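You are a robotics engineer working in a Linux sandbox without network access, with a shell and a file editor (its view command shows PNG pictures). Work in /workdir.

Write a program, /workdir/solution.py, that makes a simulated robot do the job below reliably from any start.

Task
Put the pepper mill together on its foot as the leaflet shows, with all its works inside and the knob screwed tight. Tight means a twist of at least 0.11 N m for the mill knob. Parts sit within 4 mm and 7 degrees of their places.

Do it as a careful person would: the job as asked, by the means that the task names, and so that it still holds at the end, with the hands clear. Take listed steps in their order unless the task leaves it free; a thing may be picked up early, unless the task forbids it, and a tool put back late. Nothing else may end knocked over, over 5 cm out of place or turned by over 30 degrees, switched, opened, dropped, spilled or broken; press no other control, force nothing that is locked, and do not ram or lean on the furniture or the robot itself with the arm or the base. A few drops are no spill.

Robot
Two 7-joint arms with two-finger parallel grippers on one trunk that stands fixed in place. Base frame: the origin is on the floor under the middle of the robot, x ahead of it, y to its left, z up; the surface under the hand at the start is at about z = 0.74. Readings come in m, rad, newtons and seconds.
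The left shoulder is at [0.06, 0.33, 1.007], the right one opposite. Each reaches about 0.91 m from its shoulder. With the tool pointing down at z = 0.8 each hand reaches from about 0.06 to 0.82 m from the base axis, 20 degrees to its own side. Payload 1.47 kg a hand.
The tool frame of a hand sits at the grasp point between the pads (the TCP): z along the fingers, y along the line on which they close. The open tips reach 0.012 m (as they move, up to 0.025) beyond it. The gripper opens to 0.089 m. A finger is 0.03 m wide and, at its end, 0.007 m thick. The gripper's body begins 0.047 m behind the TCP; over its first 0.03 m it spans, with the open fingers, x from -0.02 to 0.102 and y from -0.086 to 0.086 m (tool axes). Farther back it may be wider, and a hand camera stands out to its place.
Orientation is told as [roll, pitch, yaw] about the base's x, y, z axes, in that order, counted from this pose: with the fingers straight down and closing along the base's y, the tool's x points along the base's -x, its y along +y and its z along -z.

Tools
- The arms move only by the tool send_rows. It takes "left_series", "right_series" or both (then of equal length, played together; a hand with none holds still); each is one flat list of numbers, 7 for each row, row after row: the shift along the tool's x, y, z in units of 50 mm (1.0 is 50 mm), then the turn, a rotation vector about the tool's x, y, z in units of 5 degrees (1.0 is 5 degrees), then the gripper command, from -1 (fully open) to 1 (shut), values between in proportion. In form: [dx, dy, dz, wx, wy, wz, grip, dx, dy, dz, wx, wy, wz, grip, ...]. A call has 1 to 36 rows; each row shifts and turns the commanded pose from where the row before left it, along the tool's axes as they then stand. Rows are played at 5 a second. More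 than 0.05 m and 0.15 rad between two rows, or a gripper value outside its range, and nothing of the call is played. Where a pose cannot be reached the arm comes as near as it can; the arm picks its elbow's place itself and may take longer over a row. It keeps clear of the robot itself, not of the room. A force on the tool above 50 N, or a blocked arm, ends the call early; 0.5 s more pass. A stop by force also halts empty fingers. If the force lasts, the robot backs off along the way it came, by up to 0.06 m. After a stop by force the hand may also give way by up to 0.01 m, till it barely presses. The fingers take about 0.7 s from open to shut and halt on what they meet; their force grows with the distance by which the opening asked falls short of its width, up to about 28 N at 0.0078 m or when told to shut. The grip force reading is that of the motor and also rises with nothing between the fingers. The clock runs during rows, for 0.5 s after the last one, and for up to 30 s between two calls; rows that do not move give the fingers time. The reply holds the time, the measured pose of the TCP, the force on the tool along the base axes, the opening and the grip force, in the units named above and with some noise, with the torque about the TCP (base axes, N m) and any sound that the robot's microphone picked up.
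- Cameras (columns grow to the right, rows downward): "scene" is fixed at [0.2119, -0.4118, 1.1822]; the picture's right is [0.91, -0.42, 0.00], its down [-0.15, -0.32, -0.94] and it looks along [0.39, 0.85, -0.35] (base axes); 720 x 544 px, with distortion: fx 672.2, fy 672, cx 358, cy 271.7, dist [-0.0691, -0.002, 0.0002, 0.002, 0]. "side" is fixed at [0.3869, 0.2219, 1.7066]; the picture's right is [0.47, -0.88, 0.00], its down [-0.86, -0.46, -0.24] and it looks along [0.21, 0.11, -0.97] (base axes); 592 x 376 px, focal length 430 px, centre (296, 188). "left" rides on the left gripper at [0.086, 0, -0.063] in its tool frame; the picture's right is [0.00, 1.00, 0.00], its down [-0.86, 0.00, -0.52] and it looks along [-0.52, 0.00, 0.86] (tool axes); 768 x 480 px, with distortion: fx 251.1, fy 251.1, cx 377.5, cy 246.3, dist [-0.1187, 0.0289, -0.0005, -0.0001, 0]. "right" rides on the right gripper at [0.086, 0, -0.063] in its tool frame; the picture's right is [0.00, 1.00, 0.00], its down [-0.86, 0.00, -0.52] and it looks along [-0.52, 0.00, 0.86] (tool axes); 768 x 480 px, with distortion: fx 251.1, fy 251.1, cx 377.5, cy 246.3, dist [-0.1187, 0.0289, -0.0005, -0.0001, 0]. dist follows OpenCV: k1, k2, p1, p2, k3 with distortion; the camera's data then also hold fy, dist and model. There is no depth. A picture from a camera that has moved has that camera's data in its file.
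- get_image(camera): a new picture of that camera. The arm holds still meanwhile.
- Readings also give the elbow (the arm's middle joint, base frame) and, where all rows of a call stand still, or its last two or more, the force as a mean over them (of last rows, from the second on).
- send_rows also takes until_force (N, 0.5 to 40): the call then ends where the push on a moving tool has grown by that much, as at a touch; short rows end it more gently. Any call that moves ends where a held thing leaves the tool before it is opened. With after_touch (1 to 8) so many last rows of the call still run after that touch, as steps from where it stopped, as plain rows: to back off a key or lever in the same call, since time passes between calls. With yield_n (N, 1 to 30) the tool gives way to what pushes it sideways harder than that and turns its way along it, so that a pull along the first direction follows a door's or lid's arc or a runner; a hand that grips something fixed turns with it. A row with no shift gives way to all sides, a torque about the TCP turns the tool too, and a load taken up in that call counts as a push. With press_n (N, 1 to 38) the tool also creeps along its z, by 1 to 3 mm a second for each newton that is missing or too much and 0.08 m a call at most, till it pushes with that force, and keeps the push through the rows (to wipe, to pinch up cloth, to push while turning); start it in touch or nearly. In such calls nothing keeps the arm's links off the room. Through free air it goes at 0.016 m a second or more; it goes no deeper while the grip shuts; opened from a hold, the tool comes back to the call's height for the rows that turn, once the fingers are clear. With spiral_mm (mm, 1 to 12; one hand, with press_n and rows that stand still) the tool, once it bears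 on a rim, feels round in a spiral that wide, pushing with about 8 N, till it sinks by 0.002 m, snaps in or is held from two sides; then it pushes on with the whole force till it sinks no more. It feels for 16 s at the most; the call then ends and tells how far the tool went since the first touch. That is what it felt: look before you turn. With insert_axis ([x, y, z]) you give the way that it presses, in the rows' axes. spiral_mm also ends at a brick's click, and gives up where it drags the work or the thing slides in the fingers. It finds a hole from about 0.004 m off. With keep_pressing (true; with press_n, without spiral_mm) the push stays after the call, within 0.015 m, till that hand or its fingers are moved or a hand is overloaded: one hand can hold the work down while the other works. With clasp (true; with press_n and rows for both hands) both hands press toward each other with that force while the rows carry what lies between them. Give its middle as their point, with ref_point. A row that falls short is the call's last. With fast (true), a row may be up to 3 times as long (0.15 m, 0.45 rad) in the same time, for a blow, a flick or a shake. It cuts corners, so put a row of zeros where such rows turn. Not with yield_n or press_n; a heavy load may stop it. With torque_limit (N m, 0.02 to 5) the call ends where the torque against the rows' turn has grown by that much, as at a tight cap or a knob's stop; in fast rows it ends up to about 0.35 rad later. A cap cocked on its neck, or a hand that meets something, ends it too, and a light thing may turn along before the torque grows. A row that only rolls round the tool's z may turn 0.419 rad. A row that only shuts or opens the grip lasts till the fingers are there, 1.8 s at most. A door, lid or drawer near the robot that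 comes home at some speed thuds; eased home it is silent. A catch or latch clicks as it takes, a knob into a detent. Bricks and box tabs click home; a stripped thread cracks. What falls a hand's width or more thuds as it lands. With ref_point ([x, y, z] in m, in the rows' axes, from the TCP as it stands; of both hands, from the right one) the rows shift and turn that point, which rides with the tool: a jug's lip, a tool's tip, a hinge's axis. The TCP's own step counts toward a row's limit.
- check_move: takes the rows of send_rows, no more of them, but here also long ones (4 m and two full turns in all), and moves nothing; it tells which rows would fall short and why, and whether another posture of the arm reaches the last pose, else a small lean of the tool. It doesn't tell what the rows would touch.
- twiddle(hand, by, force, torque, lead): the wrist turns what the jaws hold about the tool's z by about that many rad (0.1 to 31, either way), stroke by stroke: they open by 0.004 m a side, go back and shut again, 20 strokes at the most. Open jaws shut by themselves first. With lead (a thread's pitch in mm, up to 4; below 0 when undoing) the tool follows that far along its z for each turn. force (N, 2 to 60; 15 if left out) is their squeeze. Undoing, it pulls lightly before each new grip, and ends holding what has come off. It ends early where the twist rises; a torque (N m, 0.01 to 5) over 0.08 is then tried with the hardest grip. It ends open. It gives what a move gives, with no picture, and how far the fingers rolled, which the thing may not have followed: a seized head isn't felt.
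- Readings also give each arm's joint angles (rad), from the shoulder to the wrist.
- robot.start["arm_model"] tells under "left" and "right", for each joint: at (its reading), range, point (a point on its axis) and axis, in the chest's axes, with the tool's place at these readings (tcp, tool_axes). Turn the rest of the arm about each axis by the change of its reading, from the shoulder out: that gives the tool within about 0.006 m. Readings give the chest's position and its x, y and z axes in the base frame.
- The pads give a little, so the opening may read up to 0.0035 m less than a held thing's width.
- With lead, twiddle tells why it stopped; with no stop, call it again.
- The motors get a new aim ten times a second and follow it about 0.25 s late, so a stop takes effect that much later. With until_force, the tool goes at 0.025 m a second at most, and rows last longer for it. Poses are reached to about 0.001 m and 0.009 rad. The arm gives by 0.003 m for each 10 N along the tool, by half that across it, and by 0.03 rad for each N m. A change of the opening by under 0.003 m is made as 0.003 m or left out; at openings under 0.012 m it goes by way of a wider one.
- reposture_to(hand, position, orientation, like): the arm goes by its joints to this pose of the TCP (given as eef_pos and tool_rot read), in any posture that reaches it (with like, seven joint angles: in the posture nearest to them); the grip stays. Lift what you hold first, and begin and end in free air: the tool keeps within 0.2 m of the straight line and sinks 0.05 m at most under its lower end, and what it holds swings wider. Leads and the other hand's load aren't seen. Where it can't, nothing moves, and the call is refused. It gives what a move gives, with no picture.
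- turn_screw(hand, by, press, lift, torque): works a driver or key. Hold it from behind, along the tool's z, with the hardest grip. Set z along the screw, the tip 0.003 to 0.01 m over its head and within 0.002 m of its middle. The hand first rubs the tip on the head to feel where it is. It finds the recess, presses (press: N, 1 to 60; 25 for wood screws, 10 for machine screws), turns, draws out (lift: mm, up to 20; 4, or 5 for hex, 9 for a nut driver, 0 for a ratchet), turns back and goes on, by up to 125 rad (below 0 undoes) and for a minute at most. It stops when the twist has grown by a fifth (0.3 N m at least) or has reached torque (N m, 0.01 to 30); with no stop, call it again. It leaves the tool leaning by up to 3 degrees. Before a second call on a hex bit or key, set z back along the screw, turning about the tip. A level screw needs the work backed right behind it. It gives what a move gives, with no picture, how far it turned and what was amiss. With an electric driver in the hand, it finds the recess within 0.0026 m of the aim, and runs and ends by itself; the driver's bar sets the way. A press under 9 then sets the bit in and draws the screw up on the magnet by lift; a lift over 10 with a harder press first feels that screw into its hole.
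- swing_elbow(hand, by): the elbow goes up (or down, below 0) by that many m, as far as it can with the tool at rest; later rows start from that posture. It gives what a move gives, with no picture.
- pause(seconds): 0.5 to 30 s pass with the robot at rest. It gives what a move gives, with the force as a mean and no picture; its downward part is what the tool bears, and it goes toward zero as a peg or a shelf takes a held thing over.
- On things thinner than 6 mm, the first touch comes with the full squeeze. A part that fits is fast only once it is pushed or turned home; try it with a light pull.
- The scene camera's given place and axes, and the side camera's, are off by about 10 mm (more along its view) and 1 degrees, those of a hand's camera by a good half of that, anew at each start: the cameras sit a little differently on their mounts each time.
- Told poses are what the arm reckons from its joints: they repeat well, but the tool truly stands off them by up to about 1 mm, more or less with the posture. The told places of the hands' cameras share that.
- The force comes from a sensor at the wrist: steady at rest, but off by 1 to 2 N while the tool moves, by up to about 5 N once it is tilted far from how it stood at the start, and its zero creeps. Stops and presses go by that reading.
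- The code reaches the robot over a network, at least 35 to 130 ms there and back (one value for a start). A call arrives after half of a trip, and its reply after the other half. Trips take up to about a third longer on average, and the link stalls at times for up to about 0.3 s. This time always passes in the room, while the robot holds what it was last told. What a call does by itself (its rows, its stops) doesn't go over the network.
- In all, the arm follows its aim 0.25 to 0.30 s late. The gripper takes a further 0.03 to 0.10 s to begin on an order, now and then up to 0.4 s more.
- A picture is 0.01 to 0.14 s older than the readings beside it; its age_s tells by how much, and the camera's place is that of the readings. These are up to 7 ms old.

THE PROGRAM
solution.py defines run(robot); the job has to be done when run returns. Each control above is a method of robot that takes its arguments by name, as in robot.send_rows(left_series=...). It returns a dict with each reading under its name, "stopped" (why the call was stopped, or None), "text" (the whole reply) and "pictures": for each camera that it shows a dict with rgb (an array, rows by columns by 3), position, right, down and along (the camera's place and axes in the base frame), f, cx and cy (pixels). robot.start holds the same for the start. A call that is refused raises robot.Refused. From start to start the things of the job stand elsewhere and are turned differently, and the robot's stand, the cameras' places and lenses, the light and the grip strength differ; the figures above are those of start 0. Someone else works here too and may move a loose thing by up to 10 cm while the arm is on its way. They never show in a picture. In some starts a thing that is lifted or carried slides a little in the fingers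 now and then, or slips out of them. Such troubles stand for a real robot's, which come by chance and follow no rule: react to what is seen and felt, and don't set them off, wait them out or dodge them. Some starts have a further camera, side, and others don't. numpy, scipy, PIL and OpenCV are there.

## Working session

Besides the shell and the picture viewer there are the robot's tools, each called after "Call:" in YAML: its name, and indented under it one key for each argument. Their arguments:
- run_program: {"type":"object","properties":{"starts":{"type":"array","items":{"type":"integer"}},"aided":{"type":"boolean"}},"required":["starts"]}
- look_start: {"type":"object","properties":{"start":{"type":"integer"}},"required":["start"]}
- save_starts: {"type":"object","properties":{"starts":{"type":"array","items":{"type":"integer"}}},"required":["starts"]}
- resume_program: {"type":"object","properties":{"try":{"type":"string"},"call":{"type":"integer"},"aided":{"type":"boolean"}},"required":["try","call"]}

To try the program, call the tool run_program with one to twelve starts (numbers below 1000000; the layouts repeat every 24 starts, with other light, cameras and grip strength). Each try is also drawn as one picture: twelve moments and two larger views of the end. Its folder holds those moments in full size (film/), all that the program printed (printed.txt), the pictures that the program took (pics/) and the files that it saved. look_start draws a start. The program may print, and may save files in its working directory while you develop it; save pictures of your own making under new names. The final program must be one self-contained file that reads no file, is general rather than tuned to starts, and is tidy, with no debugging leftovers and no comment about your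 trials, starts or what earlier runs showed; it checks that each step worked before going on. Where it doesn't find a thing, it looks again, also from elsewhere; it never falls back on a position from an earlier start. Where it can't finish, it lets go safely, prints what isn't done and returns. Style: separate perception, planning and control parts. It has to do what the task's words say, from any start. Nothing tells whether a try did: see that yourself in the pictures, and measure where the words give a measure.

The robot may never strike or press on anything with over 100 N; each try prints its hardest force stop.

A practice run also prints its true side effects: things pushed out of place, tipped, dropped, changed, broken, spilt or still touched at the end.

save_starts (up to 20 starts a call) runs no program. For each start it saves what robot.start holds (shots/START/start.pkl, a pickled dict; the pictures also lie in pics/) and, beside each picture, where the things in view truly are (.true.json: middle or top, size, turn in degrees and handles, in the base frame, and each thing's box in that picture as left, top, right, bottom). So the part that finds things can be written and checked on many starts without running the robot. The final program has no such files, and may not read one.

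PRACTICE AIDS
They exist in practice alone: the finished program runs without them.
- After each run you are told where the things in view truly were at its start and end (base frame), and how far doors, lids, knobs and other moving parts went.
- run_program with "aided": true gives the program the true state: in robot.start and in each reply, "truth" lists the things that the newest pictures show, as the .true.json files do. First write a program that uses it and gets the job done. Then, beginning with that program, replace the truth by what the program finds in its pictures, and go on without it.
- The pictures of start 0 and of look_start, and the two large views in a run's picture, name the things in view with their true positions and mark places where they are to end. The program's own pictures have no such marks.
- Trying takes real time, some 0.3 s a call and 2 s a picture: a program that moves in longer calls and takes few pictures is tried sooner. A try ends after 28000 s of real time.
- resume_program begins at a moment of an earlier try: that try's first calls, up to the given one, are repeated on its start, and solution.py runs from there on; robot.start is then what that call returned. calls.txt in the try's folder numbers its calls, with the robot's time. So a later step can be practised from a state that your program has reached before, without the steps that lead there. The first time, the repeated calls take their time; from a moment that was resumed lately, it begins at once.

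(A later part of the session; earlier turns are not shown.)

```bash
cd /workdir; cat dev/src/10_perception.py
```

```text
# ======================================================================================
# Perception
# ======================================================================================

def sample(image, pixels):
    """An image's values at (column, row) places; zero outside of it."""
    flat = np.reshape(pixels, (-1, 2)).astype(np.float32)
    grid = np.vstack([flat, np.zeros((1024 - len(flat) % 1024, 2), np.float32)]).reshape(-1, 1024, 2)
    values = cv2.remap(image, grid, None, cv2.INTER_LINEAR).reshape(-1, *image.shape[2:])
    return values[:len(flat)].reshape(np.shape(pixels)[:-1] + image.shape[2:])


def chroma(tones):
    return tones - tones.mean(-1, keepdims=True)


class Setting:
    """What all pictures share: how the camera truly sits on its mount, and the bench's height and tint."""

    def __init__(self):
        self.mount, self.bench, self.tint = np.zeros(6), 0.74, None


class View:
    """A picture from the hand's camera, with the place of the hand that took it."""

    def __init__(self, picture, setting, tcp, tool, gap):
        self.rgb, self.setting, self.tcp, self.tool, self.gap = picture['rgb'], setting, tcp, tool, gap
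        self.told_eye = np.array(picture['position'], float)
        self.told_axes = Rotation.from_matrix(np.array([picture[k] for k in ('right', 'down', 'along')]).T).as_matrix()
        self.lens = np.array([[picture['f'], 0, picture['cx']],
                              [0, picture.get('fy', picture['f']), picture['cy']], [0, 0, 1]])
        self.distortion = np.array(picture.get('dist', np.zeros(5)), float)
        self.remount(setting.mount)

    def remount(self, mount):
        self.eye = self.told_eye + self.told_axes @ mount[:3]
        self.axes = self.told_axes @ turn(mount[3:])
        self.__dict__.pop('clear', None)

    def project(self, points):
        local = (points - self.eye) @ self.axes
        x, y = np.moveaxis(local[..., :2] / np.maximum(local[..., 2:], 1e-6), -1, 0)
        k1, k2, p1, p2, k3 = self.distortion
        square = np.minimum(x * x + y * y, 4.0)
        gain = 1 + square * (k1 + square * (k2 + square * k3))
        bent = np.stack([x * gain + 2 * p1 * x * y + p2 * (square + 2 * x * x),
                         y * gain + 2 * p2 * x * y + p1 * (square + 2 * y * y)], -1)
        return np.clip(bent * self.lens.diagonal()[:2] + self.lens[:2, 2], -9999, 9999)

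    def onto_level(self, pixels, height):
        """Where the rays through pixels meet a level plane."""
        flat = cv2.undistortPointsIter(np.reshape(pixels, (-1, 1, 2)).astype(float), self.lens, self.distortion,
                                       None, None, (cv2.TERM_CRITERIA_COUNT, 20, 0))[:, 0]
        rays = np.c_[flat, np.ones(len(flat))] @ self.axes.T
        return self.eye + rays * (height - self.eye[2]) / np.minimum(rays[:, 2:], -1e-6)

    @cached_property
    def clear(self):
        """1 where the picture shows the room, 0 on its rim and where the hand is in the way."""
        mask = np.zeros(self.rgb.shape[:2], np.float32)
        mask[4:-4, 4:-4] = 1
        inner, tip = self.gap / 2, fingertip(self.gap)
        boxes = [((-0.015, 0.015), (inner, inner + 0.008), (-0.05, tip)),
                 ((-0.015, 0.015), (inner, inner + 0.016), (-0.05, tip - 0.01)),
                 ((-0.018, 0.018), (inner, inner + 0.044), (-0.07, tip - 0.04)),
                 ((-0.024, 0.024), (0, 0.06), (-0.07, -0.045))]
        for box, side in itertools.product(boxes, (-1, 1)):
            corners = np.array(list(itertools.product(*box))) * [1, side, 1] @ self.tool.T + self.tcp
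            cv2.fillConvexPoly(mask, cv2.convexHull(self.project(corners).round().astype(np.int32)), 0)
        return cv2.erode(mask, np.ones((7, 7)))

    def shows(self, points, others=()):
        seen = sample(self.clear, self.project(points)) > 0.5
        for other in others:
            seen[seen] = ~other.hides(points[seen], self.eye)
        return seen

    @cached_property
    def tone(self):
        return np.log(cv2.GaussianBlur(self.rgb.astype(np.float32), (0, 0), 0.7) + 12)

    @cached_property
    def gradients(self):
        across, down = (cv2.Sobel(self.tone, cv2.CV_32F, *order, scale=1 / 8) for order in ((1, 0), (0, 1)))
        return np.dstack([(across * across).mean(2), (across * down).mean(2), (down * down).mean(2)])

    @cached_property
    def bare(self):
        """1 where the picture shows bare bench: its tint, and no edge."""
        tinted = np.linalg.norm(chroma(cv2.GaussianBlur(self.tone, (0, 0), 0.8)) - self.setting.tint, axis=2) < 0.035
        smooth = cv2.GaussianBlur(self.gradients[..., 0] + self.gradients[..., 2], (0, 0), 0.8) < 0.04 ** 2
        return (tinted & smooth).astype(np.float32)

    @cached_property
    def bench_tone(self):
        bare = self.tone[::4, ::4][self.bare[::4, ::4] > 0]
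        return self.setting.tint + np.median(bare if len(bare) else self.tone)

    def edge(self, pixels, normals):
        """Strength of the edges at pixels, as far as they run across the given normals."""
        xx, xy, yy = np.moveaxis(sample(self.gradients, pixels), -1, 0)
        x, y = np.moveaxis(normals, -1, 0)
        return np.sqrt(np.maximum((x * x - y * y) * (xx - yy) + 4 * x * y * xy, 0))


def outline(view, body, others=()):
    """The visible edges of a body: their points, their pixels and their normals in the picture."""
    spacing = 2 * np.linalg.norm(body.middle - view.eye) / view.lens[0, 0]
    points, tangents = body.shape.contour((view.eye - body.base) @ body.axes, spacing)
    points, tangents = points @ body.axes.T + body.base, tangents @ body.axes.T
    seen = view.shows(points, (body, *others))
    points, tangents = points[seen], tangents[seen]
    pixels = view.project(points)
    return points, pixels, unit((view.project(points + 1e-4 * tangents) - pixels)[:, ::-1] * [1, -1])


def pixel_shifts(view, body, points, moves):
    """How far each of a body's points goes in the picture with each of the moves."""
    flow = moves[:, None, :3] + np.cross(moves[:, None, 3:], points - body.middle)
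    return (view.project(points + 0.01 * flow) - view.project(points)) / 0.01


def nearest_edges(view, pixels, normals, width):
    """The distance along each normal to the picture's edge, and how distinct that edge is."""
    steps = np.arange(-3, 3.01, 0.25)
    strength = view.edge(pixels[:, None] + normals[:, None] * steps[:, None], normals[:, None])
    strength = ndimage.gaussian_filter1d(strength, 1.2, axis=1, mode='nearest')
    inner = strength[:, 1:-1]
    peak = (inner > strength[:, :-2]) & (inner >= strength[:, 2:])
    best, rows = (inner * peak * np.exp(-0.5 * (steps[1:-1] / width) ** 2)).argmax(1), np.arange(len(pixels))
    low, top, high = (strength[rows, best + k] for k in range(3))
    vertex = np.clip((low - high) / np.minimum(2 * (low - 2 * top + high), -1e-9), -0.5, 0.5)
    return steps[best + 1] + 0.25 * vertex, peak[rows, best] * top ** 2 / (top ** 2 + 0.025 ** 2)


def align(views, body, moves, others=()):
    """Moves a body by up to each of the twists until its outline lies on the pictures' edges.

    Returns the body and the share of its outline that the pictures bear out.
    """
    moves = np.array(moves, float)
    traces = [(view, *outline(view, body, others)) for view in views]
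    traces = [(view, pixels, normals, pixel_shifts(view, body, points, moves))
              for view, points, pixels, normals in traces if len(points) >= 12]
    if not traces:
        return body, 0.0
    travel = np.max([np.linalg.norm(shifts, axis=2).mean(1) for *_, shifts in traces], 0)
    travel *= min(1, (3000 / np.prod(2 * travel + 2)) ** (1 / len(moves)))
    grid = np.array(list(itertools.product(*[np.linspace(-1, 1, 2 * int(count) + 3) for count in travel])))
    score = np.zeros(len(grid))
    for view, pixels, normals, shifts in traces:
        some = np.linspace(0, len(pixels) - 1, min(len(pixels), 150)).astype(int)
        strength = view.edge(pixels[some] + np.tensordot(grid, shifts[:, some], 1), normals[some])
        score += (strength / (strength + 0.05)).sum(1)
    total = grid[np.argmax(score)]
    body = body.moved(total @ moves)
    for width in (1.5, 1.0, 0.8):
        terms = []
        for view, *_ in traces:
            points, pixels, normals = outline(view, body, others)
            terms.append(np.vstack([*nearest_edges(view, pixels, normals, width),
                                    (pixel_shifts(view, body, points, moves) * normals).sum(2)]))
        terms, step = np.hstack(terms), np.zeros(len(moves))
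        gaps, weights, slopes = terms[0], terms[1], terms[2:]
        for _ in range(4):
            trust = weights * np.exp(-0.5 * ((gaps - step @ slopes) / width) ** 2)
            step = np.linalg.solve(slopes * trust @ slopes.T + np.eye(len(moves)), slopes * trust @ gaps - total)
        total, body = total + step, body.moved(step @ moves)
    return body, float(trust.sum() / max(len(trust), 12))


def slides(reach, *directions):
    return [np.r_[reach * np.asarray(direction), 0, 0, 0] for direction in directions or np.eye(3)[:2]]


def skin(view, body, others=()):
    """The pixels of the body's visible surface, and how much of the picture each stands for."""
    points, normals = body.shape.surface
    points = points @ body.axes.T + body.base
    facing = (normals @ body.axes.T * unit(view.eye - points)).sum(1)
    seen = facing > 0.1
    seen[seen] = view.shows(points[seen], (body, *others))
    return view.project(points[seen]), facing[seen]


def colour_of(views, body, others=()):
    """A body's mean tone, counted from the bench's, and the share of it that isn't bare bench."""
    total, weight = np.zeros(4), 1e-9
    for view in views:
        pixels, weights = skin(view, body, others)
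        total += weights @ np.c_[sample(view.tone, pixels) - view.bench_tone, 1 - sample(view.bare, pixels)]
        weight += weights.sum()
    return total[:3] / weight, total[3] / weight


def bench_grid(cell):
    """The middles of level cells over all of the bench that the arms reach."""
    x, y = np.meshgrid(*(np.arange(low, high, cell) for low, high in BENCH_SPAN), indexing='ij')
    return np.stack([x, y, 0 * x], -1)


def bench_tint(views):
    points = bench_grid(0.01).reshape(-1, 3) + views[0].setting.bench * UP
    below = [points[np.linalg.norm(points - view.eye, axis=1) < 0.4] for view in views]
    tones = [sample(view.tone, view.project(near[view.shows(near)])) for view, near in zip(views, below)]
    return np.median(chroma(np.vstack(tones)), 0)


def heaps(views):
    """Where something stands on the bench: the middle and radius of each round patch that no view shows bare."""
    cell = 1.5 * MM
    points = bench_grid(cell) + (views[0].setting.bench + 5 * MM) * UP
    seen, bare = np.zeros((2, *points.shape[:2]))
    for view in views:
        pixels = view.project(points)
        clear = sample(view.clear, pixels) * (np.linalg.norm(points - view.eye, axis=2) < 0.5)
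        seen, bare = seen + clear, bare + clear * sample(view.bare, pixels)
    open_bench = bare > np.maximum(0.25 * seen, 0.5)
    labels, _ = ndimage.label(open_bench)
    open_bench &= np.bincount(labels.ravel())[labels] * cell ** 2 > 0.04 ** 2
    depth = ndimage.gaussian_filter(ndimage.distance_transform_edt(~open_bench) * cell, 1)
    peaks = (depth == ndimage.maximum_filter(depth, 13)) & (depth > 3 * MM) & (depth < 0.04) & (seen > 0.5)
    found = []
    for point, radius in sorted(zip(points[peaks], depth[peaks]), key=lambda heap: -heap[1]):
        if all(np.linalg.norm(point - other) > other_radius for other, other_radius in found):
            found.append((point, radius))
    return found


def colour_misfit(part, colour):
    """0 for a colour that is just the part's, 1 for one that is as far off as light can make it."""
    offset = colour - part.colour
    spread = 0.05 + 0.15 * np.linalg.norm(chroma(np.array(part.colour)))
    return (offset.mean() / 0.45) ** 2 + (np.linalg.norm(chroma(offset)) / spread) ** 2


def judged(views, part, body, moves, others=()):
    """A body aligned with the pictures, and how much it then looks like the part, at best 1."""
    body, support = align(views, body, moves, others)
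    colour, filled = colour_of(views, body, others)
    return body, support * filled - 0.2 * colour_misfit(part, colour)


def standing(part, point, setting):
    return Body(part.shape, np.r_[point[:2], setting.bench + part.shape.height / 2])


def nearest_views(views, point):
    showing = [view for view in views if view.shows(point[None])[0] and np.linalg.norm(view.eye - point) < 0.5]
    return sorted(showing, key=lambda view: np.linalg.norm(view.eye - point))[:4]


def find_standing(views, parts):
    """The parts that stand on the bench, each with its body; no two are given the same place."""
    places = heaps(views)
    likeness, bodies = np.zeros((len(places), len(parts))), {}
    for row, (point, radius) in enumerate(places):
        near = nearest_views(views, point)
        for column, part in enumerate(parts):
            body = standing(part, point, views[0].setting)
            sized = abs(radius - part.shape.radius - 1.5 * MM) < 4.5 * MM
            if near and sized and colour_misfit(part, colour_of(near, body)[0]) < 3:
                bodies[row, column], likeness[row, column] = judged(
                    near, part, body, slides(3 * MM + part.shape.height / 12))
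    pairs = zip(*linear_sum_assignment(np.maximum(likeness, 0), maximize=True))
    return {parts[column]: bodies[row, column] for row, column in pairs if likeness[row, column] > 0.2}


def calibrate(views, setting):
    """Finds the bench's tint and height and the camera's true mount from the parts in several views."""
    setting.tint = bench_tint(views)
    parts = [part for part in PARTS if part not in (FOOT, KNOB)]
    seen = [(view, part, body) for view in views for part, body in find_standing([view], parts).items()]
    parts = [part for part in parts if sum(part is other for _, other, _ in seen) >= 2]
    seen = [(view, parts.index(part), body.middle) for view, part, body in seen if part in parts]
    if len(seen) < 12:
        raise Trouble('too few parts are in sight to check the camera on')
    places = [np.median([middle[:2] for _, other, middle in seen if other == index], 0) for index in range(len(parts))]
    sightings = [(view, index, view.project(middle)) for view, index, middle in seen]
    guess, bench = np.r_[setting.mount, setting.bench, np.ravel(places)], setting.bench

    def middle_of(index, values):
        return np.r_[values[7 + 2 * index:9 + 2 * index], values[6] + parts[index].shape.height / 2]

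    def errors(values):
        for view in views:
            view.remount(values[:6])
        misses = [view.project(middle_of(index, values)) - pixel for view, index, pixel in sightings]
        return np.r_[np.ravel(misses), (values[6] - bench) / 0.003, values[:6] / 0.05]

    for scale in (3.0, 0.8, 0.4):
        guess = least_squares(errors, guess, loss='cauchy', f_scale=scale, x_scale=MM).x
        miss = np.median(np.abs(errors(guess)))
        if scale == 3.0:
            continue
        setting.mount, setting.bench, sightings = guess[:6], guess[6], []
        for view, (index, part) in itertools.product(views, enumerate(parts)):
            body = Body(part.shape, middle_of(index, guess))
            if nearest_views([view], body.middle):
                body, likeness = judged([view], part, body, slides(2 * MM))
                if likeness > 0.4:
                    sightings.append((view, index, view.project(body.middle)))
    if miss > 0.6:
        raise Trouble('the pictures of the bench do not agree with each other')


def bench_relief(views, bodies):
    """Which cells are bench, and how high things other than the given bodies may stand on each."""
    points = bench_grid(CELL) + (views[0].setting.bench + CELL / 2) * UP
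    levels = np.arange(0, 0.33, CELL)
    free = np.zeros((len(levels), *points.shape[:2]), bool)
    for view in views:
        lit = np.abs(view.tone.mean(2) - view.bench_tone.mean()) < 0.6
        labels, _ = ndimage.label(ndimage.binary_opening((view.bare * view.clear > 0) & lit, iterations=2))
        wide = (labels > 0) & (np.bincount(labels.ravel())[labels] > 3000)
        wide = ndimage.binary_dilation(wide, iterations=2).astype(np.float32)
        for layer, level in zip(free, levels):
            layer |= sample(wide, view.project(points + level * UP)) > 0.5
    heights = np.cumprod(~free, 0).sum(0) * CELL
    labels, _ = ndimage.label(free[0])
    cells = np.argwhere(labels == np.argmax(np.bincount(labels[labels > 0])))
    top = cv2.fillConvexPoly(np.zeros(heights.shape, np.uint8), cv2.convexHull(cells[:, ::-1].astype(np.int32)), 1) > 0
    inside = ndimage.binary_erosion(top, iterations=2, border_value=1)
    heights[(np.cumsum(inside, 0) == 0) & (inside.any(0) | (points[..., 0] < points[top][:, 0].min()))] = 0
    for body in bodies:
        heights[np.linalg.norm((points - body.middle)[..., :2], axis=2) < body.shape.radius + 14 * MM] = 0
    return top, ndimage.grey_opening(heights, 2)
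```

```bash
cd /workdir; cat dev/src/20_planning.py dev/src/30_control.py
```

```text
# ======================================================================================
# Planning
# ======================================================================================

class Kinematics:
    """Foresees an arm's joints along paths, many at a time."""

    def __init__(self, start, side):
        model, chest = start['arm_model'][side], np.array(start['chest axes']).T
        self.rest, self.limits = np.array(model['at']), np.array(model['range'])
        self.points = np.array(model['point']) @ chest.T + start['chest position']
        self.directions = unit(np.array(model['axis']) @ chest.T)
        self.tcp = chest @ model['tcp'] + start['chest position']
        self.tool = Rotation.from_matrix(chest @ np.array(model['tool_axes']).T).as_matrix()
        self.crosses = np.cross(np.eye(3), self.directions[:, None])
        self.shoulder = self.points[0]

    def chain(self, joints):
        """A point on each joint's axis and its direction, the TCP and the tool's axes."""
        spin, shift = np.tile(np.eye(3), (len(joints), 1, 1)), np.zeros((len(joints), 3))
        points, directions = np.empty((2, len(joints), 7, 3))
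        for index, cross in enumerate(self.crosses):
            points[:, index], directions[:, index] = spin @ self.points[index] + shift, spin @ self.directions[index]
            angle = (joints[:, index] - self.rest[index])[:, None, None]
            spin = spin @ (np.eye(3) + np.sin(angle) * cross + (1 - np.cos(angle)) * (cross @ cross))
            shift = points[:, index] - spin @ self.points[index]
        return points, directions, spin @ self.tcp + shift, spin @ self.tool

    def towards(self, joints, poses):
        """The least change of the joints that brings the tool to poses nearby, and how far it misses them."""
        wanted = tool_axes(poses)
        for _ in range(3):
            points, directions, tcp, axes = self.chain(joints)
            error = np.c_[poses[:, :3] - tcp, 0.15 * np.cross(axes, wanted, axis=1).sum(2)]
            slopes = np.concatenate([np.cross(directions, tcp[:, None] - points), 0.3 * directions], 2)
            pull = np.linalg.solve(slopes.transpose(0, 2, 1) @ slopes + 2e-4 * np.eye(6), error[..., None])
            joints = np.clip(joints + (slopes @ pull)[..., 0], *self.limits.T)
        return joints, np.linalg.norm(error, axis=1)

    def follow(self, joints, paths):
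        """For each pose of each path: the joints, how far they are from any limit, and spheres that cover the arm."""
        joints, track, misses = np.broadcast_to(joints, (len(paths), 7)), [], []
        for poses in paths.transpose(1, 0, 2):
            joints, miss = self.towards(joints, poses)
            track.append(joints)
            misses.append(miss)
        track, misses = np.stack(track, 1), np.stack(misses, 1)
        to_limit = np.minimum(track - self.limits[:, 0], self.limits[:, 1] - track).min(2) - 0.05
        ease = np.min([to_limit, track[..., 3] - 0.55, np.abs(track[..., 5]) - 0.25, 1 - misses / 0.002], 0)
        points, directions, _, _ = self.chain(track.reshape(-1, 7))
        elbow, wrist, forearm, across = points[:, 3], points[:, 5], directions[:, 4], directions[:, 5]
        forearm = forearm * np.sign((forearm * (wrist - elbow)).sum(1, keepdims=True))
        covers = [(elbow, 0.08), (wrist, 0.058), (points[:, 6], 0.05), ((wrist + points[:, 6]) / 2, 0.055)]
        covers += [(wrist - back * forearm - side * across, radius) for back, side, radius in FOREARM]
        spheres = np.stack([np.c_[centre, np.full(len(centre), radius)] for centre, radius in covers], 1)
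        return track, ease, spheres.reshape(*paths.shape[:2], -1, 4)

    def postures(self, pose):
        """Unlike sets of joint angles that all reach a pose."""
        joints = np.random.default_rng(0).uniform(*(0.9 * self.limits.T), (150, 7))
        for _ in range(12):
            joints, miss = self.towards(joints, np.tile(pose, (len(joints), 1)))
        found = []
        for posture in joints[(miss < 0.001) & (self.chain(joints)[0][:, 3, 2] > self.shoulder[2] + 0.05)]:
            if all(np.abs(posture - other).max() > 0.3 for other in found):
                found.append(posture)
        return np.array(found).reshape(-1, 7)

    def within_reach(self, poses):
        """Poses drawn level towards the shoulder where the wrist would be too far from it."""
        wrist = poses[:, :3] - 0.247 * tool_axes(poses)[:, :, 2] - self.shoulder
        far, most = np.hypot(*wrist[:, :2].T), np.sqrt(np.maximum(0.7 ** 2 - wrist[:, 2] ** 2, 0))
        return poses - np.c_[wrist[:, :2] * np.maximum(1 - most / far, 0)[:, None], np.zeros((len(poses), 3))]

    def bearing(self, point):
        return np.arctan2(*(point - self.shoulder)[1::-1])

    def yaws(self, point):
        """The yaws that the wrist allows over a point."""
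        return self.bearing(point) - np.arange(5, 360, 10) * DEG


FOREARM = ((0.27, 0, 0.068), (0.21, 0, 0.066), (0.15, 0, 0.058), (0.10, 0.025, 0.058), (0.05, 0.04, 0.058),
           (0, 0.04, 0.058))


def hand_spheres(gap, held=None):
    """Spheres (x, y, z, radius) in the tool's frame that cover the hand, and those of its fingers and load."""
    hand = [(0, y, -70, 24) for y in (-28, 0, 28)] + [(0, y, z, 38) for y in (-14, 14) for z in (-110, -140)]
    hand += [(0, 0, -180, 46), (0, 0, -220, 46), (-36, 0, -99, 26), (50, 0, -110, 9), (68, 0, -99, 9)]
    hand += [(92, y, -81, 18) for y in (-8, 8)]
    inner, tip, fingers = gap / 2 / MM, fingertip(gap) / MM, []
    for side in (-1, 1):
        hand += [(0, side * (inner + 22), -62, 20), (0, side * (inner + 10), -38, 17)]
        fingers += [(x, side * (inner + 3.5), tip - 4, 4.5) for x in (-11, -4, 4, 11)]
        fingers += [(x, side * (inner + 6), tip - z, 7) for x in (-9, 0, 9) for z in (15, 27, 39)]
    fingers = np.array(fingers) * MM
    if held:
        points = held.shape.surface[0][::12] @ held.axes.T + held.base
        fingers = np.vstack([fingers, np.c_[points, np.full(len(points), 3 * MM)]])
    return np.array(hand) * MM, fingers


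def carried(spheres, poses):
    centres = spheres[:, :3] @ np.swapaxes(tool_axes(poses), -1, -2) + poses[..., None, :3]
    return np.concatenate([centres, np.broadcast_to(spheres[:, 3:], (*centres.shape[:-1], 1))], -1)


def posts(body):
    """Upright cylinders (radius, height), standing on the bench, that cover a body."""
    if abs(body.axis[2]) < 0.9:
        return [(np.hypot(body.shape.radius, body.shape.height / 2), 2 * body.shape.radius)]
    corners = body.shape.start
    return [corners[(corners[:, 0] > low) & (corners[:, 0] <= high)].max(0)
            for low, high in ((0, 4 * MM), (4 * MM, 18 * MM), (18 * MM, 1))
            if ((corners[:, 0] > low) & (corners[:, 0] <= high)).any()]


class Room:
    """The distance to the nearest thing on the bench, for every place over it."""

    def __init__(self, bench, top, heights):
        self.bench, self.top = bench, top
        self.cells, self.levels = bench_grid(CELL), np.arange(0, 0.45, CELL)
        self.fixed = ndimage.distance_transform_edt(self.levels >= heights[..., None]).astype(np.float32) * CELL
        self.before_edge = np.maximum(ndimage.distance_transform_edt(~top & (heights == 0)) - 0.5, 0) * CELL

    def field(self, bodies):
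        distance = self.fixed.copy()
        for body in bodies:
            level = np.linalg.norm((self.cells - body.middle)[..., :2], axis=2)
            near = level < 0.16
            for radius, height in posts(body):
                distance[near] = np.minimum(distance[near], np.hypot(np.maximum(level[near] - radius, 0)[:, None],
                                                                     np.maximum(self.levels - height, 0)))
        return distance

    def gaps(self, field, spheres):
        index = (spheres[..., :3] - self.cells[0, 0] - self.bench * UP) / CELL
        return ndimage.map_coordinates(field, np.moveaxis(index, -1, 0), order=1, mode='nearest') - spheres[..., 3]

    def clearance(self, field, spheres, fingers=None):
        """The least gap to any thing; all but the fingers also keep off the bench itself."""
        index = np.moveaxis(spheres[..., :2] - self.cells[0, 0, :2], -1, 0) / CELL
        before_edge = ndimage.map_coordinates(self.before_edge, index, order=1, mode='nearest')
        to_bench = np.hypot(before_edge, np.maximum(spheres[..., 2] - self.bench, 0)) - spheres[..., 3]
        least = np.minimum(self.gaps(field, spheres), to_bench + np.clip(to_bench, 0, 0.01)).min(-1)
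        return least if fingers is None else np.minimum(least, self.gaps(field, fingers).min(-1))

    def spots(self, bodies, to_things, to_edge):
        """Places on the bench at least so far from all things and from its edge, and how much room each has."""
        space = self.field(bodies)[..., 0]
        free = (space >= to_things) & (ndimage.distance_transform_edt(self.top) * CELL >= to_edge)
        free[:, 1::2] = False
        return self.cells[free] + self.bench * UP, space[free]


def dense(waypoints, step=0.02):
    """Poses along straight lines, close enough together to be played as rows."""
    poses = [waypoints[0][None]]
    for start, goal in zip(waypoints, waypoints[1:]):
        way = goal - start
        count = int(np.ceil(max(np.linalg.norm(way[:3]), 0.2 * np.hypot(*way[3:])) / step - 1e-9))
        poses.append(np.linspace(start, goal, count + 1)[1:])
    return np.vstack(poses)


def padded(paths):
    length = max(map(len, paths))
    return np.array([np.vstack([path, np.tile(path[-1], (length - len(path), 1))]) for path in paths])


@dataclass
class Goal:
    """Poses to pass at the end of a route, close to the work, and what it costs to choose them."""
    poses: list
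    cost: float = 0.0
    detail: object = None


@dataclass
class Plan:
    goal: Goal
    route: np.ndarray
    posture: np.ndarray
    cost: float


class Planner:
    """Chooses among goals, and finds a way there on which arm, hand and load touch nothing."""

    def __init__(self, kinematics, room):
        self.kinematics, self.room = kinematics, room

    def routes(self, start, end):
        yield dense([start, end])
        for height in self.room.bench + np.array([0.07, 0.13, 0.24]):
            up, over = (np.r_[pose[:2], max(pose[2], height), pose[3:]] for pose in (start, end))
            route = dense([start, up, over, end])
            route = np.vstack([route[:1], self.kinematics.within_reach(route[1:-1]), route[-1:]])
            yield route if np.abs(np.diff(route, axis=0)).max(initial=0) < 0.1 else dense(route)

    def open_goals(self, goals, field, hand, fingers):
        """The goals at which the hand alone is clear and not far out of reach."""
        poses = padded([dense(goal.poses) for goal in goals])
        clearance = self.room.clearance(field, carried(hand, poses), carried(fingers, poses)).min(1)
        flat = poses.reshape(-1, 5)
        excess = np.abs(self.kinematics.within_reach(flat) - flat).reshape(len(goals), -1).max(1)
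        return [goal for goal, free in zip(goals, (clearance > LEAST_CLEARANCE) & (excess < 0.03)) if free]

    def plan(self, pose, postures, goals, bodies, work, gap, held=None):
        """The best plan from a pose in any of the postures, or None.

        The route keeps clear of the bodies and of the work; the goal's own poses only of the bodies.
        """
        near_field, far_field = self.room.field(bodies), self.room.field([*bodies, *work])
        hand, fingers = hand_spheres(gap, held)
        options = [(goal, route, posture) for goal in self.open_goals(goals, near_field, hand, fingers)
                   for route in self.routes(pose, goal.poses[0]) for posture in postures]
        plans = []
        for first in range(0, len(options), 200):
            goals, routes, starts = zip(*options[first:first + 200])
            approach, close = padded(routes), padded([dense(goal.poses) for goal in goals])
            paths, split = np.concatenate([approach, close], 1), approach.shape[1]
            track, ease, arm = self.kinematics.follow(np.array(starts), paths)
            spheres, tips = np.concatenate([arm, carried(hand, paths)], 2), carried(fingers, paths)
            on_way = self.room.clearance(far_field, spheres[:, :split], tips[:, :split])
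            at_work = self.room.clearance(near_field, spheres[:, split:], tips[:, split:]).min(1)
            leaving = np.maximum(1 - np.arange(paths.shape[1]) / 4, 0)
            on_way = (on_way + np.maximum(0.02 - on_way[:, :1], 0) * leaving[:split]).min(1)
            ease = (ease + np.maximum(0.1 - ease[:, :1], 0) * leaving).min(1)
            elbow_low = np.maximum(self.kinematics.shoulder[2] + 0.15 - arm[:, -1, 0, 2], 0)
            costs = (np.maximum(1 - on_way / 0.03, 0) ** 2 * 4 + np.maximum(1 - at_work / 0.025, 0) ** 2 * 4
                     + np.maximum(1 - ease / 0.3, 0) ** 2 * 3 + elbow_low * 5)
            for index in np.flatnonzero((np.minimum(on_way, at_work) > LEAST_CLEARANCE) & (ease > 0)):
                cost = costs[index] + goals[index].cost + 0.01 * len(routes[index])
                plans.append(Plan(goals[index], routes[index][1:], starts[index], cost))
        return min(plans, key=lambda plan: plan.cost, default=None)


LEAST_CLEARANCE = 4 * MM


def grasp_pose(part, body, lean, yaw):
    """The pose at which the fingers' lowest edge stands on the part's axis, at the part's grip height."""
    inward = min(FINGER_HALF_WIDTH, FINGER_HALF_WIDTH - 2 * (0.01 - part.grip_width) * (part is FOOT))
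    pinch = np.array([np.sign(lean) * inward, 0, fingertip(part.grip_width)])
    return pose_placing(pinch, body.base + part.grip_height * UP, lean, yaw)


def grasp_goals(kinematics, part, body, leans):
    goals = []
    for (rank, lean), yaw in itertools.product(enumerate(leans), kinematics.yaws(body.middle)):
        grasp = grasp_pose(part, body, lean, yaw)
        goals.append(Goal([shifted(grasp, up=body.shape.height - part.grip_height + 0.045), grasp], 0.4 * rank))
    return goals


def upright_pose(held, base, yaw):
    """The pose at which a held body stands upright with its underside at a place."""
    return pose_placing(held.base, base, np.arctan2(-held.axis[0], -held.axis[2]), yaw)


def threading_goals(kinematics, part, held, foot_base):
    goals = []
    for yaw in kinematics.yaws(foot_base):
        over = upright_pose(held, foot_base + (SHAFT_TOP + 0.025) * UP, yaw)
        seated = upright_pose(held, foot_base + part.seat * UP, yaw)
        goals.append(Goal([shifted(over, back=0.025 * np.sin(over[3])), over, seated, withdrawn(seated)]))
    return goals


def withdrawn(pose):
    """Where the open hand goes from a part that it has set on the shaft."""
    return shifted(pose, up=0.07) if abs(pose[3]) < 15 * DEG else shifted(pose, up=0.02, back=0.06)


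def setting_down_goals(kinematics, held, spots):
    return [Goal([shifted(pose, up=0.03), pose, shifted(pose, up=0.06)], 0.05 * rank, spot)
            for rank, spot in enumerate(spots)
            for pose in (upright_pose(held, spot, yaw) for yaw in kinematics.yaws(spot)[1::3])]


def holding_goals(kinematics, foot_base):
    """Poses in which the other hand takes the foot from the side, nearly level and with its camera on top."""
    goals = []
    for yaw in kinematics.bearing(foot_base) - np.pi + np.arange(-50, 31, 8) * DEG:
        hold = pose_placing(np.array([0, 0, 0.008]), foot_base + 0.024 * UP, -80 * DEG, yaw)
        goals.append(Goal([shifted(hold, back=-0.09, up=0.03), shifted(hold, back=-0.05), hold]))
    return goals


def mill_site(worker, holder, pose, joints, foot, loose):
    """Where the mill should stand so that both hands reach it and it is in the way of no grasp."""
    room = worker.room
    sites = np.vstack([foot.base, room.spots(loose.values(), 0.05, 0.052)[0]])
    from_worker, from_holder = (np.hypot(*(sites - arm.kinematics.shoulder)[:, :2].T) for arm in (worker, holder))
    cost = 0.5 * (np.arange(len(sites)) > 0) + np.linalg.norm(sites - foot.base, axis=1)
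    cost[(np.abs(from_worker - 0.53) > 0.11) | (np.abs(from_holder - 0.66) > 0.13)] = np.inf
    hand, _ = hand_spheres(WIDEST_GAP)
    for index in np.flatnonzero(cost < np.inf):
        holds = np.array([goal.poses[-1] for goal in holding_goals(holder.kinematics, sites[index])])
        ways = np.clip(room.clearance(room.fixed, carried(hand, holds)) / 0.012, 0, 1).sum()
        cost[index] += 8 / ways ** 2 if ways > 2 else np.inf
    left = list(loose)
    for part in loose:
        left.remove(part)
        field, (hand, fingers) = room.field(loose[other] for other in left), hand_spheres(part.grip_width + JAW_ROOM)
        goals = worker.open_goals(grasp_goals(worker.kinematics, part, loose[part], {*part.leans, SLANT}), field, hand, fingers)
        if not goals:
            continue
        paths = padded([np.vstack([worker.kinematics.within_reach(dense([pose, goal.poses[0]])), goal.poses])
                        for goal in goals])
        _, ease, arm = worker.kinematics.follow(joints, paths)
        spheres = np.concatenate([arm[:, -1], carried(hand, paths[:, -1])], 1)
        spheres = spheres[(ease[:, -1] > 0.05) & (room.clearance(field, spheres) > LEAST_CLEARANCE)]
        level = np.linalg.norm(spheres[None, :, :, :2] - sites[:, None, None, :2], axis=3) - FOOT.shape.radius
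        gaps = np.hypot(np.maximum(level, 0), np.maximum(spheres[..., 2] - room.bench - SHAFT_TOP, 0)) - spheres[..., 3]
        cost += 4 / (1 + np.clip(gaps.min(2) / 0.03, 0, 1).sum(1)) ** 2
    order = np.argsort(cost)
    return sites[order[cost[order] < np.inf][:6]]


JAW_ROOM = 16 * MM


# ======================================================================================
# Control
# ======================================================================================

class Arm:
    """One arm with its gripper and its camera."""

    def __init__(self, robot, side):
        self.robot, self.side = robot, side
        self.pose = np.zeros(5)
        self.read(robot.start)
        self.command = 1 - 2 * min(self.gap, WIDEST_GAP) / WIDEST_GAP

    def read(self, reply):
        def reading(name):
            return np.array(reply[f'{self.side}_{name}'], float)

        self.reply = reply
        self.joints, self.gap = reading('joint angles'), float(reading('finger_gap'))
        self.force, self.torque = reading('contact_force'), reading('wrist_torque')
        self.axes = Rotation.from_euler('xyz', reading('tool_rot')).as_matrix() @ TOOL_DOWN
        yaw = np.arctan2(-self.axes[0, 1], self.axes[1, 1])
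        lean = np.arctan2(self.axes[:, 2] @ heading(yaw), -self.axes[2, 2])
        self.pose = np.r_[reading('eef_pos'), lean, self.pose[4] + wrapped(yaw - self.pose[4])]

    def follow(self, poses, **options):
        """Plays one row for each pose and returns why it stopped early, if it did."""
        for first in range(0, len(poses), 34):
            chunk = np.vstack([poses[first:first + 34]] + [poses[first:first + 34][-1:]] * 2)
            points = np.vstack([self.pose[:3], chunk[:, :3]])
            axes = np.concatenate([self.axes[None], tool_axes(chunk)])
            steps = np.einsum('nji,nj->ni', axes[:-1], np.diff(points, axis=0))
            turns = Rotation.from_matrix(axes[:-1].transpose(0, 2, 1) @ axes[1:]).as_rotvec()
            rows = np.c_[steps / 0.05, turns / (5 * DEG), np.full(len(chunk), self.command)]
            reply = self.robot.send_rows(**{f'{self.side}_series': rows.ravel().tolist()}, **options)
            if not reply['stopped']:
                self.pose[4] = chunk[-1, 4]
            self.read(reply)
            if reply['stopped']:
                return reply['stopped']
        return None

    def line(self, goal, step):
        way = goal - self.pose
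        count = max(np.linalg.norm(way[:3]) / step, np.hypot(*way[3:]) / min(4 * step, 0.12), 1)
        return np.linspace(self.pose, goal, int(np.ceil(count)) + 1)[1:]

    def move(self, goal, step=0.03):
        """Goes straight to a pose through free air."""
        stop = self.follow(self.line(goal, step))
        if stop or np.linalg.norm(self.pose[:3] - goal[:3]) > 0.01:
            raise Trouble(f'the {self.side} hand did not get where it should: {stop or "out of reach"}')

    def open_to(self, gap):
        self.command = float(np.clip(1 - 2 * gap / WIDEST_GAP, -1, 1))
        self.read(self.robot.send_rows(**{f'{self.side}_series': [0.0] * 6 + [self.command]}))

    def picture(self):
        return self.robot.get_image(camera=self.side)['pictures'][self.side]
```

```bash
cd /workdir; cat dev/rec.py dev/ld.py dev/plansim.py
```

```text
# ---- development recorder (not part of the final program) ----
import pickle as _pickle, time as _time, traceback as _tb
_out = None
def note(*a):
    global _out
    if _out is None: _out = open('out.txt', 'w')
    print(*[np.round(x, 4) if isinstance(x, (np.ndarray, float, np.floating)) else x for x in a], file=_out, flush=True)
class _Recorder:
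    def __init__(s, robot):
        s._robot = robot; s.start = robot.start; s.Refused = robot.Refused; s._f = open('calls.pkl', 'wb'); s.n = 0
        s._dump('start', {}, robot.start)
    def _dump(s, name, kw, r):
        if isinstance(r, dict):
            r = dict(r)
            if r.get('pictures'): r['pictures'] = {c: {k: v for k, v in p.items() if k != 'rgb'} for c, p in r['pictures'].items()}
        _pickle.dump((name, kw, r), s._f); s._f.flush()
    def __getattr__(s, name):
        fn = getattr(s._robot, name)
        def call(**kw):
            s.n += 1
            try: r = fn(**kw)
            except s.Refused as e:
                s._dump(name, kw, 'REFUSED ' + str(e)); raise
            s._dump(name, kw, r)
            return r
        return call
_run = run
def run(robot):
    global REC
    REC = _Recorder(robot); t = _time.process_time()
    try: _run(REC)
    except Exception:
        note(_tb.format_exc()); print('CRASH', _tb.format_exc()[-400:])
    note('cpu', _time.process_time() - t, 'calls', REC.n)
import sys,pickle,json,glob,os,re,time
import numpy as np, cv2
sys.path.insert(0,'/workdir/dev')
from u import tile
np.set_printoptions(precision=2,suppress=True,linewidth=170)
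def load_src(files=None):
    g=sys.modules['__main__'].__dict__
    for f in sorted(glob.glob('/workdir/dev/src/*.py')):
        if files is None or os.path.basename(f)[:2] in files: exec(compile(open(f).read(),f,'exec'),g)
def calls(run,rgb=True):
    files={c:iter(sorted(glob.glob(f'/workdir/runs/{run}/pics/*_{c}.png'),key=lambda n:int(os.path.basename(n).split('_')[0]))) for c in('left','right','scene','side')}
    out=[]; f=open(f'/workdir/runs/{run}/calls.pkl','rb')
    while True:
        try: n,kw,r=pickle.load(f)
        except EOFError: break
        if rgb and isinstance(r,dict):
            for c,p in (r.get('pictures') or {}).items(): p['rgb']=cv2.imread(next(files[c]))[:,:,::-1].copy()
        out.append((n,kw,r))
    return out
def shots(run):
    """(call number, picture, last readings) of each left picture"""
    C=calls(run); out=[]; last=C[0][2]
    for i,(n,kw,r) in enumerate(C):
        if isinstance(r,dict) and 'left_eef_pos' in r: last=r
        if n=='get_image' and kw['camera']=='left': out.append((i,r['pictures']['left'],last))
    return out
NAMES=['mill foot','ring burr','mill spring','shaft guide','maple band','mill barrel','mill collar','drive disc','mill head','brass spacer','mill knob']
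def truth(s):
    T={}
    for f in glob.glob(f'/workdir/shots/{s%24}/pics/*.true.json'):
        for t in json.load(open(f))['things']:
            if t['name'] in NAMES: T[t['name']]=np.array(t['centre'][:2]+[0.74])
    return T
def overlay(view,bodies,centre,half=0.04,size=300,gain=1.4,draw=True):
    outline=sys.modules['__main__'].outline
    uv=view.project(centre); r=half*view.lens[0,0]/np.dot(centre-view.eye,view.axes[:,2])
    s=size/(2*r)
    M=np.array([[s,0,size/2-s*uv[0]],[0,s,size/2-s*uv[1]]])
    im=cv2.warpAffine(view.rgb[:,:,::-1].copy(),M,(size,size),flags=cv2.INTER_CUBIC)
    im=np.clip(255*(im/255.*gain)**0.8,0,255).astype(np.uint8)
    if draw:
      for b in bodies:
        p,px,n=outline(view,b)
        for q in px@M[:,:2].T+M[:,2]: cv2.circle(im,(int(round(q[0]*16)),int(round(q[1]*16))),14,(255,255,0),-1,cv2.LINE_AA,4)
    return im
SURV=[0,3,4,5,6,7,8,9,10,11,12,13]
def mkview(pic,read,setting):
    m=sys.modules['__main__']
    R=m.Rotation.from_euler('xyz',read['left_tool_rot']).as_matrix()@m.TOOL_DOWN
    return m.View(pic,setting,np.array(read['left_eef_pos']),R,read['left_finger_gap'])
import sys; sys.path.insert(0,'/workdir/dev')
from ld import *
load_src(['00','05','10','20'])
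W=pickle.load(open('/workdir/dev/world13.pkl','rb'))
def diag(L,pose,q,goals,others,gap):
    room=L.room; K=L.kinematics; f=room.field(others); hand,fing=hand_spheres(gap)
    for g in goals:
        p=np.array(g.poses); ex=np.abs(K.within_reach(p)-p).max()
        if ex>0.05: continue
        path=np.vstack([list(L.routes(pose,p[0]))[-1],dense(g.poses)])[None]; tr,e,arm=K.follow(q,path)
        gh=room.gaps(f,carried(hand,p[-1])); ga=room.gaps(f,arm[0,-1])
        print('   ',round(np.degrees(p[0,3])),round(np.degrees(p[0,4]-K.bearing(p[0,:3]))),'ex %.3f hand %.3f(%d) fing %.3f arm %.3f(%d) ease %.2f end %.2f'%(ex,gh.min(),gh.argmin(),room.gaps(f,carried(fing,p[-1])).min(),ga.min(),ga.argmin(),e.min(),e[0,-1]),tr[0,-1])
def sim(s):
    bench,top,H,mid=W[s]; C=calls(f'013_start{s}',False); room=Room(bench,top,H)
    L,R=(Planner(Kinematics(C[0][2],a),room) for a in('left','right')); K=L.kinematics
    last=[r for n,kw,r in C if 'left_series' in kw][-1]; q=np.array(last['left_joint angles']); pose=np.array([0.62,0.18,1.0,15*DEG,-270*DEG])
    B={p:Body(p.shape,mid[p.name]) for p in PARTS}; foot=B.pop(FOOT); t=time.time()
    sites=mill_site(L,R,pose,q,foot,B); sites=None if np.allclose(sites[0],foot.base) else sites; out=[f'{s} foot {foot.base[:2]} -> {None if sites is None else sites[0][:2]} {time.time()-t:.1f}s']
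    def go(path):
        nonlocal q,pose
        tr,_,_=K.follow(q,np.array(path)[None]); q=tr[0,-1]; pose=np.array(path[-1])
    def pick(p,b,others,leans):
        pl=L.plan(pose,[q],grasp_goals(K,p,b,leans),others,[b],p.grip_width+JAW_ROOM)
        if pl is None:
            if os.environ.get('DBG'): diag(L,pose,q,grasp_goals(K,p,b,leans),others,p.grip_width+JAW_ROOM)
            return None,None
        g=pl.goal.poses[-1]; go(np.vstack([pl.route,dense(pl.goal.poses)])); A=tool_axes(g)
        go(dense([g,shifted(g,up=0.03)])); return pl,Body(p.shape,(b.middle-g[:3])@A,b.axis@A)
    def d(pl): return 'NONE' if pl is None else '%.1f/%d'%(pl.cost,np.degrees(pl.goal.poses[0][4]-K.bearing(pl.goal.poses[0][:3])))
    if sites is not None:
        pl,h=pick(FOOT,foot,list(B.values()),FOOT.leans)
        p2=pl and L.plan(pose,[q],setting_down_goals(K,h,sites),list(B.values()),[],FOOT.grip_width,h); out.append(f'foot {d(pl)} {d(p2)}')
        if p2: go(np.vstack([p2.route,dense(p2.goal.poses)])); foot=standing(FOOT,p2.goal.detail,type('S',(),{'bench':bench}))
    done=[]
    for p in (*STACK,KNOB):
        b=B.pop(p); sh=mill_shape(done); mill=Body(sh,foot.base+UP*sh.height/2)
        pl,h=pick(p,b,[mill,*B.values()],p.leans)
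        p2=pl and L.plan(pose,[q],threading_goals(K,p,h,foot.base),list(B.values()),[mill],p.grip_width,h)
        if p2: go(np.vstack([p2.route,dense(p2.goal.poses)]))
        out.append(f'{p.name.split()[-1]} {d(pl)} {d(p2)}'); done.append(p)
    st=np.array([0.53,-0.45,1.0,-80*DEG,-195*DEG]); ps=R.kinematics.postures(st)
    pl=R.plan(st,ps,holding_goals(R.kinematics,foot.base),[],[mill],WIDEST_GAP)
    out.append(f'hold n{len(ps)} '+('NONE' if pl is None else f'{pl.cost:.1f} {pl.posture} {np.degrees(pl.goal.poses[0][4]):.0f}')+' %.0fs'%(time.time()-t))
    print(' | '.join(out),flush=True)
for s in (map(int,sys.argv[1:]) if sys.argv[1:] else SURV): sim(s)
```

```bash
cd /workdir; ls runs | head -50; cat dev/lib0.py | head -150; cat solution.py | tail -80
```

```text
003_start1
004_start1
005_start1
006_start1
007_start1
008_start1
009_start1
010_start1
011_start2
012_start2
013_start0
013_start10
013_start11
013_start12
013_start13
013_start3
013_start4
013_start5
013_start6
013_start7
013_start8
013_start9
import numpy as np, cv2, pickle
from scipy.spatial.transform import Rotation as Rot
R0=np.diag([-1.,1.,-1.])
def rpy(r,p,y): return Rot.from_euler('xyz',[r,p,y]).as_matrix()@R0
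def rad(d): return np.radians(d)
class Arm:
    def __init__(s,robot,name):
        s.robot=robot; s.name=name; s.grip=-1.; s.last=robot.start
    def pose(s):
        return np.array(s.last[s.name+'_eef_pos']), rpy(*s.last[s.name+'_tool_rot'])
    def rows(s,p1,R1,grip=None,step=0.04,astep=0.12):
        p0,Ra=s.pose(); p1=np.array(p1,float)
        if R1 is None: R1=Ra
        rv=Rot.from_matrix(Ra.T@R1).as_rotvec()
        n=max(1,int(np.ceil(max(np.linalg.norm(p1-p0)/step,np.linalg.norm(rv)/astep))))
        out=[];R=Ra
        if grip is not None: s.grip=grip
        for i in range(n):
            d=R.T@(p1-p0)/n
            out.append(list(d/0.05)+list(np.degrees(rv/n)/5)+[s.grip])
            R=R@Rot.from_rotvec(rv/n).as_matrix()
        return out
    def send(s,rows,**kw):
        for i in range(0,len(rows),36):
            s.last=s.robot.send_rows(**{s.name+'_series':[float(v) for r in rows[i:i+36] for v in r]},**kw)
            if s.last['stopped']: print('STOPPED',s.last['stopped']); break
        return s.last
    def go(s,p,R=None,grip=None,step=0.04,astep=0.12,**kw):
        r=s.send(s.rows(p,R,grip,step,astep),**kw)
        q,Rq=s.pose()
        e=np.linalg.norm(q-p); a=0 if R is None else np.degrees(Rot.from_matrix(Rq.T@R).magnitude())
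        if e>0.002 or a>1: print('go',np.round(p,3),'err mm',np.round((q-p)*1e3,1),'deg',round(a,1))
        return r
    def setgrip(s,g,n=1):
        s.grip=g; return s.send([[0,0,0,0,0,0,g]]*n)
LOG=[]
def snap(robot,A,tag,cam=None):
    cam=cam or A.name
    r=robot.get_image(camera=cam)
    LOG.append(dict(tag=tag,pic=r['pictures'][cam],pose=A.pose(),arm=A.name,truth=r.get('truth'),read={k:v for k,v in A.last.items() if k not in('pictures','text')}))
    pickle.dump(LOG,open('log.pkl','wb'))
    return r
def tip(gap): return 0.012+np.sqrt(0.055**2-(gap/2-0.0089)**2)-0.04204
def gcmd(gap): return float(np.clip(1-2*gap/0.0888,-1,1))
out=open('out.txt','w')
def pr(*a): print(*a,file=out,flush=True)
def brief(r,side='left'):
    o='right' if side=='left' else 'left'
    return ' | '.join(l for l in r['text'].split('\n') if not l.startswith((o,'chest',side+'_elbow','truth',side+'_joint',side+'_gripper_f',side+' joints',side+'_contact')))[:900]
def eul(R): return [float(v) for v in Rot.from_matrix(R@R0).as_euler('xyz')]
def tr(robot,n):
    r=robot.get_image(camera='scene')
    for t in r['truth']:
        if t['name']==n: return t['centre'],t['yaw'],t['tilt']
        lean = np.arctan2(self.axes[:, 2] @ heading(yaw), -self.axes[2, 2])
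        self.pose = np.r_[reading('eef_pos'), lean, self.pose[4] + wrapped(yaw - self.pose[4])]

    def follow(self, poses, **options):
        """Plays one row for each pose and returns why it stopped early, if it did."""
        for first in range(0, len(poses), 34):
            chunk = np.vstack([poses[first:first + 34]] + [poses[first:first + 34][-1:]] * 2)
            points = np.vstack([self.pose[:3], chunk[:, :3]])
            axes = np.concatenate([self.axes[None], tool_axes(chunk)])
            steps = np.einsum('nji,nj->ni', axes[:-1], np.diff(points, axis=0))
            turns = Rotation.from_matrix(axes[:-1].transpose(0, 2, 1) @ axes[1:]).as_rotvec()
            rows = np.c_[steps / 0.05, turns / (5 * DEG), np.full(len(chunk), self.command)]
            reply = self.robot.send_rows(**{f'{self.side}_series': rows.ravel().tolist()}, **options)
            if not reply['stopped']:
                self.pose[4] = chunk[-1, 4]
            self.read(reply)
            if reply['stopped']:
                return reply['stopped']
        return None

    def line(self, goal, step):
        way = goal - self.pose
        count = max(np.linalg.norm(way[:3]) / step, np.hypot(*way[3:]) / min(4 * step, 0.12), 1)
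        return np.linspace(self.pose, goal, int(np.ceil(count)) + 1)[1:]

    def move(self, goal, step=0.03):
        """Goes straight to a pose through free air."""
        stop = self.follow(self.line(goal, step))
        if stop or np.linalg.norm(self.pose[:3] - goal[:3]) > 0.01:
            raise Trouble(f'the {self.side} hand did not get where it should: {stop or "out of reach"}')

    def open_to(self, gap):
        self.command = float(np.clip(1 - 2 * gap / WIDEST_GAP, -1, 1))
        self.read(self.robot.send_rows(**{f'{self.side}_series': [0.0] * 6 + [self.command]}))

    def picture(self):
        return self.robot.get_image(camera=self.side)['pictures'][self.side]

def P(x,y,z,l,w): return np.array([x,y,z,l*DEG,w*DEG])
def run(robot):
    L,R=Arm(robot,'left'),Arm(robot,'right')
    R.move(P(0.33,-0.35,1.05,0,-30))
    for p in [(0.64,0.48,1.0,0,-30),(0.62,0.42,1.0,25,-90),(0.63,0.05,1.0,0,-70),(0.62,0.05,1.0,-20,-160),(0.63,0.28,1.0,-20,-180),(0.61,0.50,1.0,-20,-200),(0.62,0.18,1.0,15,-270)]:
        L.move(P(*p)); L.picture(); note(L.pose,L.joints)


# ---- development recorder (not part of the final program) ----
import pickle as _pickle, time as _time, traceback as _tb
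_out = None
def note(*a):
    global _out
    if _out is None: _out = open('out.txt', 'w')
    print(*[np.round(x, 4) if isinstance(x, (np.ndarray, float, np.floating)) else x for x in a], file=_out, flush=True)
class _Recorder:
    def __init__(s, robot):
        s._robot = robot; s.start = robot.start; s.Refused = robot.Refused; s._f = open('calls.pkl', 'wb'); s.n = 0
        s._dump('start', {}, robot.start)
    def _dump(s, name, kw, r):
        if isinstance(r, dict):
            r = dict(r)
            if r.get('pictures'): r['pictures'] = {c: {k: v for k, v in p.items() if k != 'rgb'} for c, p in r['pictures'].items()}
        _pickle.dump((name, kw, r), s._f); s._f.flush()
    def __getattr__(s, name):
        fn = getattr(s._robot, name)
        def call(**kw):
            s.n += 1
            try: r = fn(**kw)
            except s.Refused as e:
                s._dump(name, kw, 'REFUSED ' + str(e)); raise
            s._dump(name, kw, r)
            return r
        return call
_run = run
def run(robot):
    global REC
    REC = _Recorder(robot); t = _time.process_time()
    try: _run(REC)
    except Exception:
        note(_tb.format_exc()); print('CRASH', _tb.format_exc()[-400:])
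    note('cpu', _time.process_time() - t, 'calls', REC.n)
```

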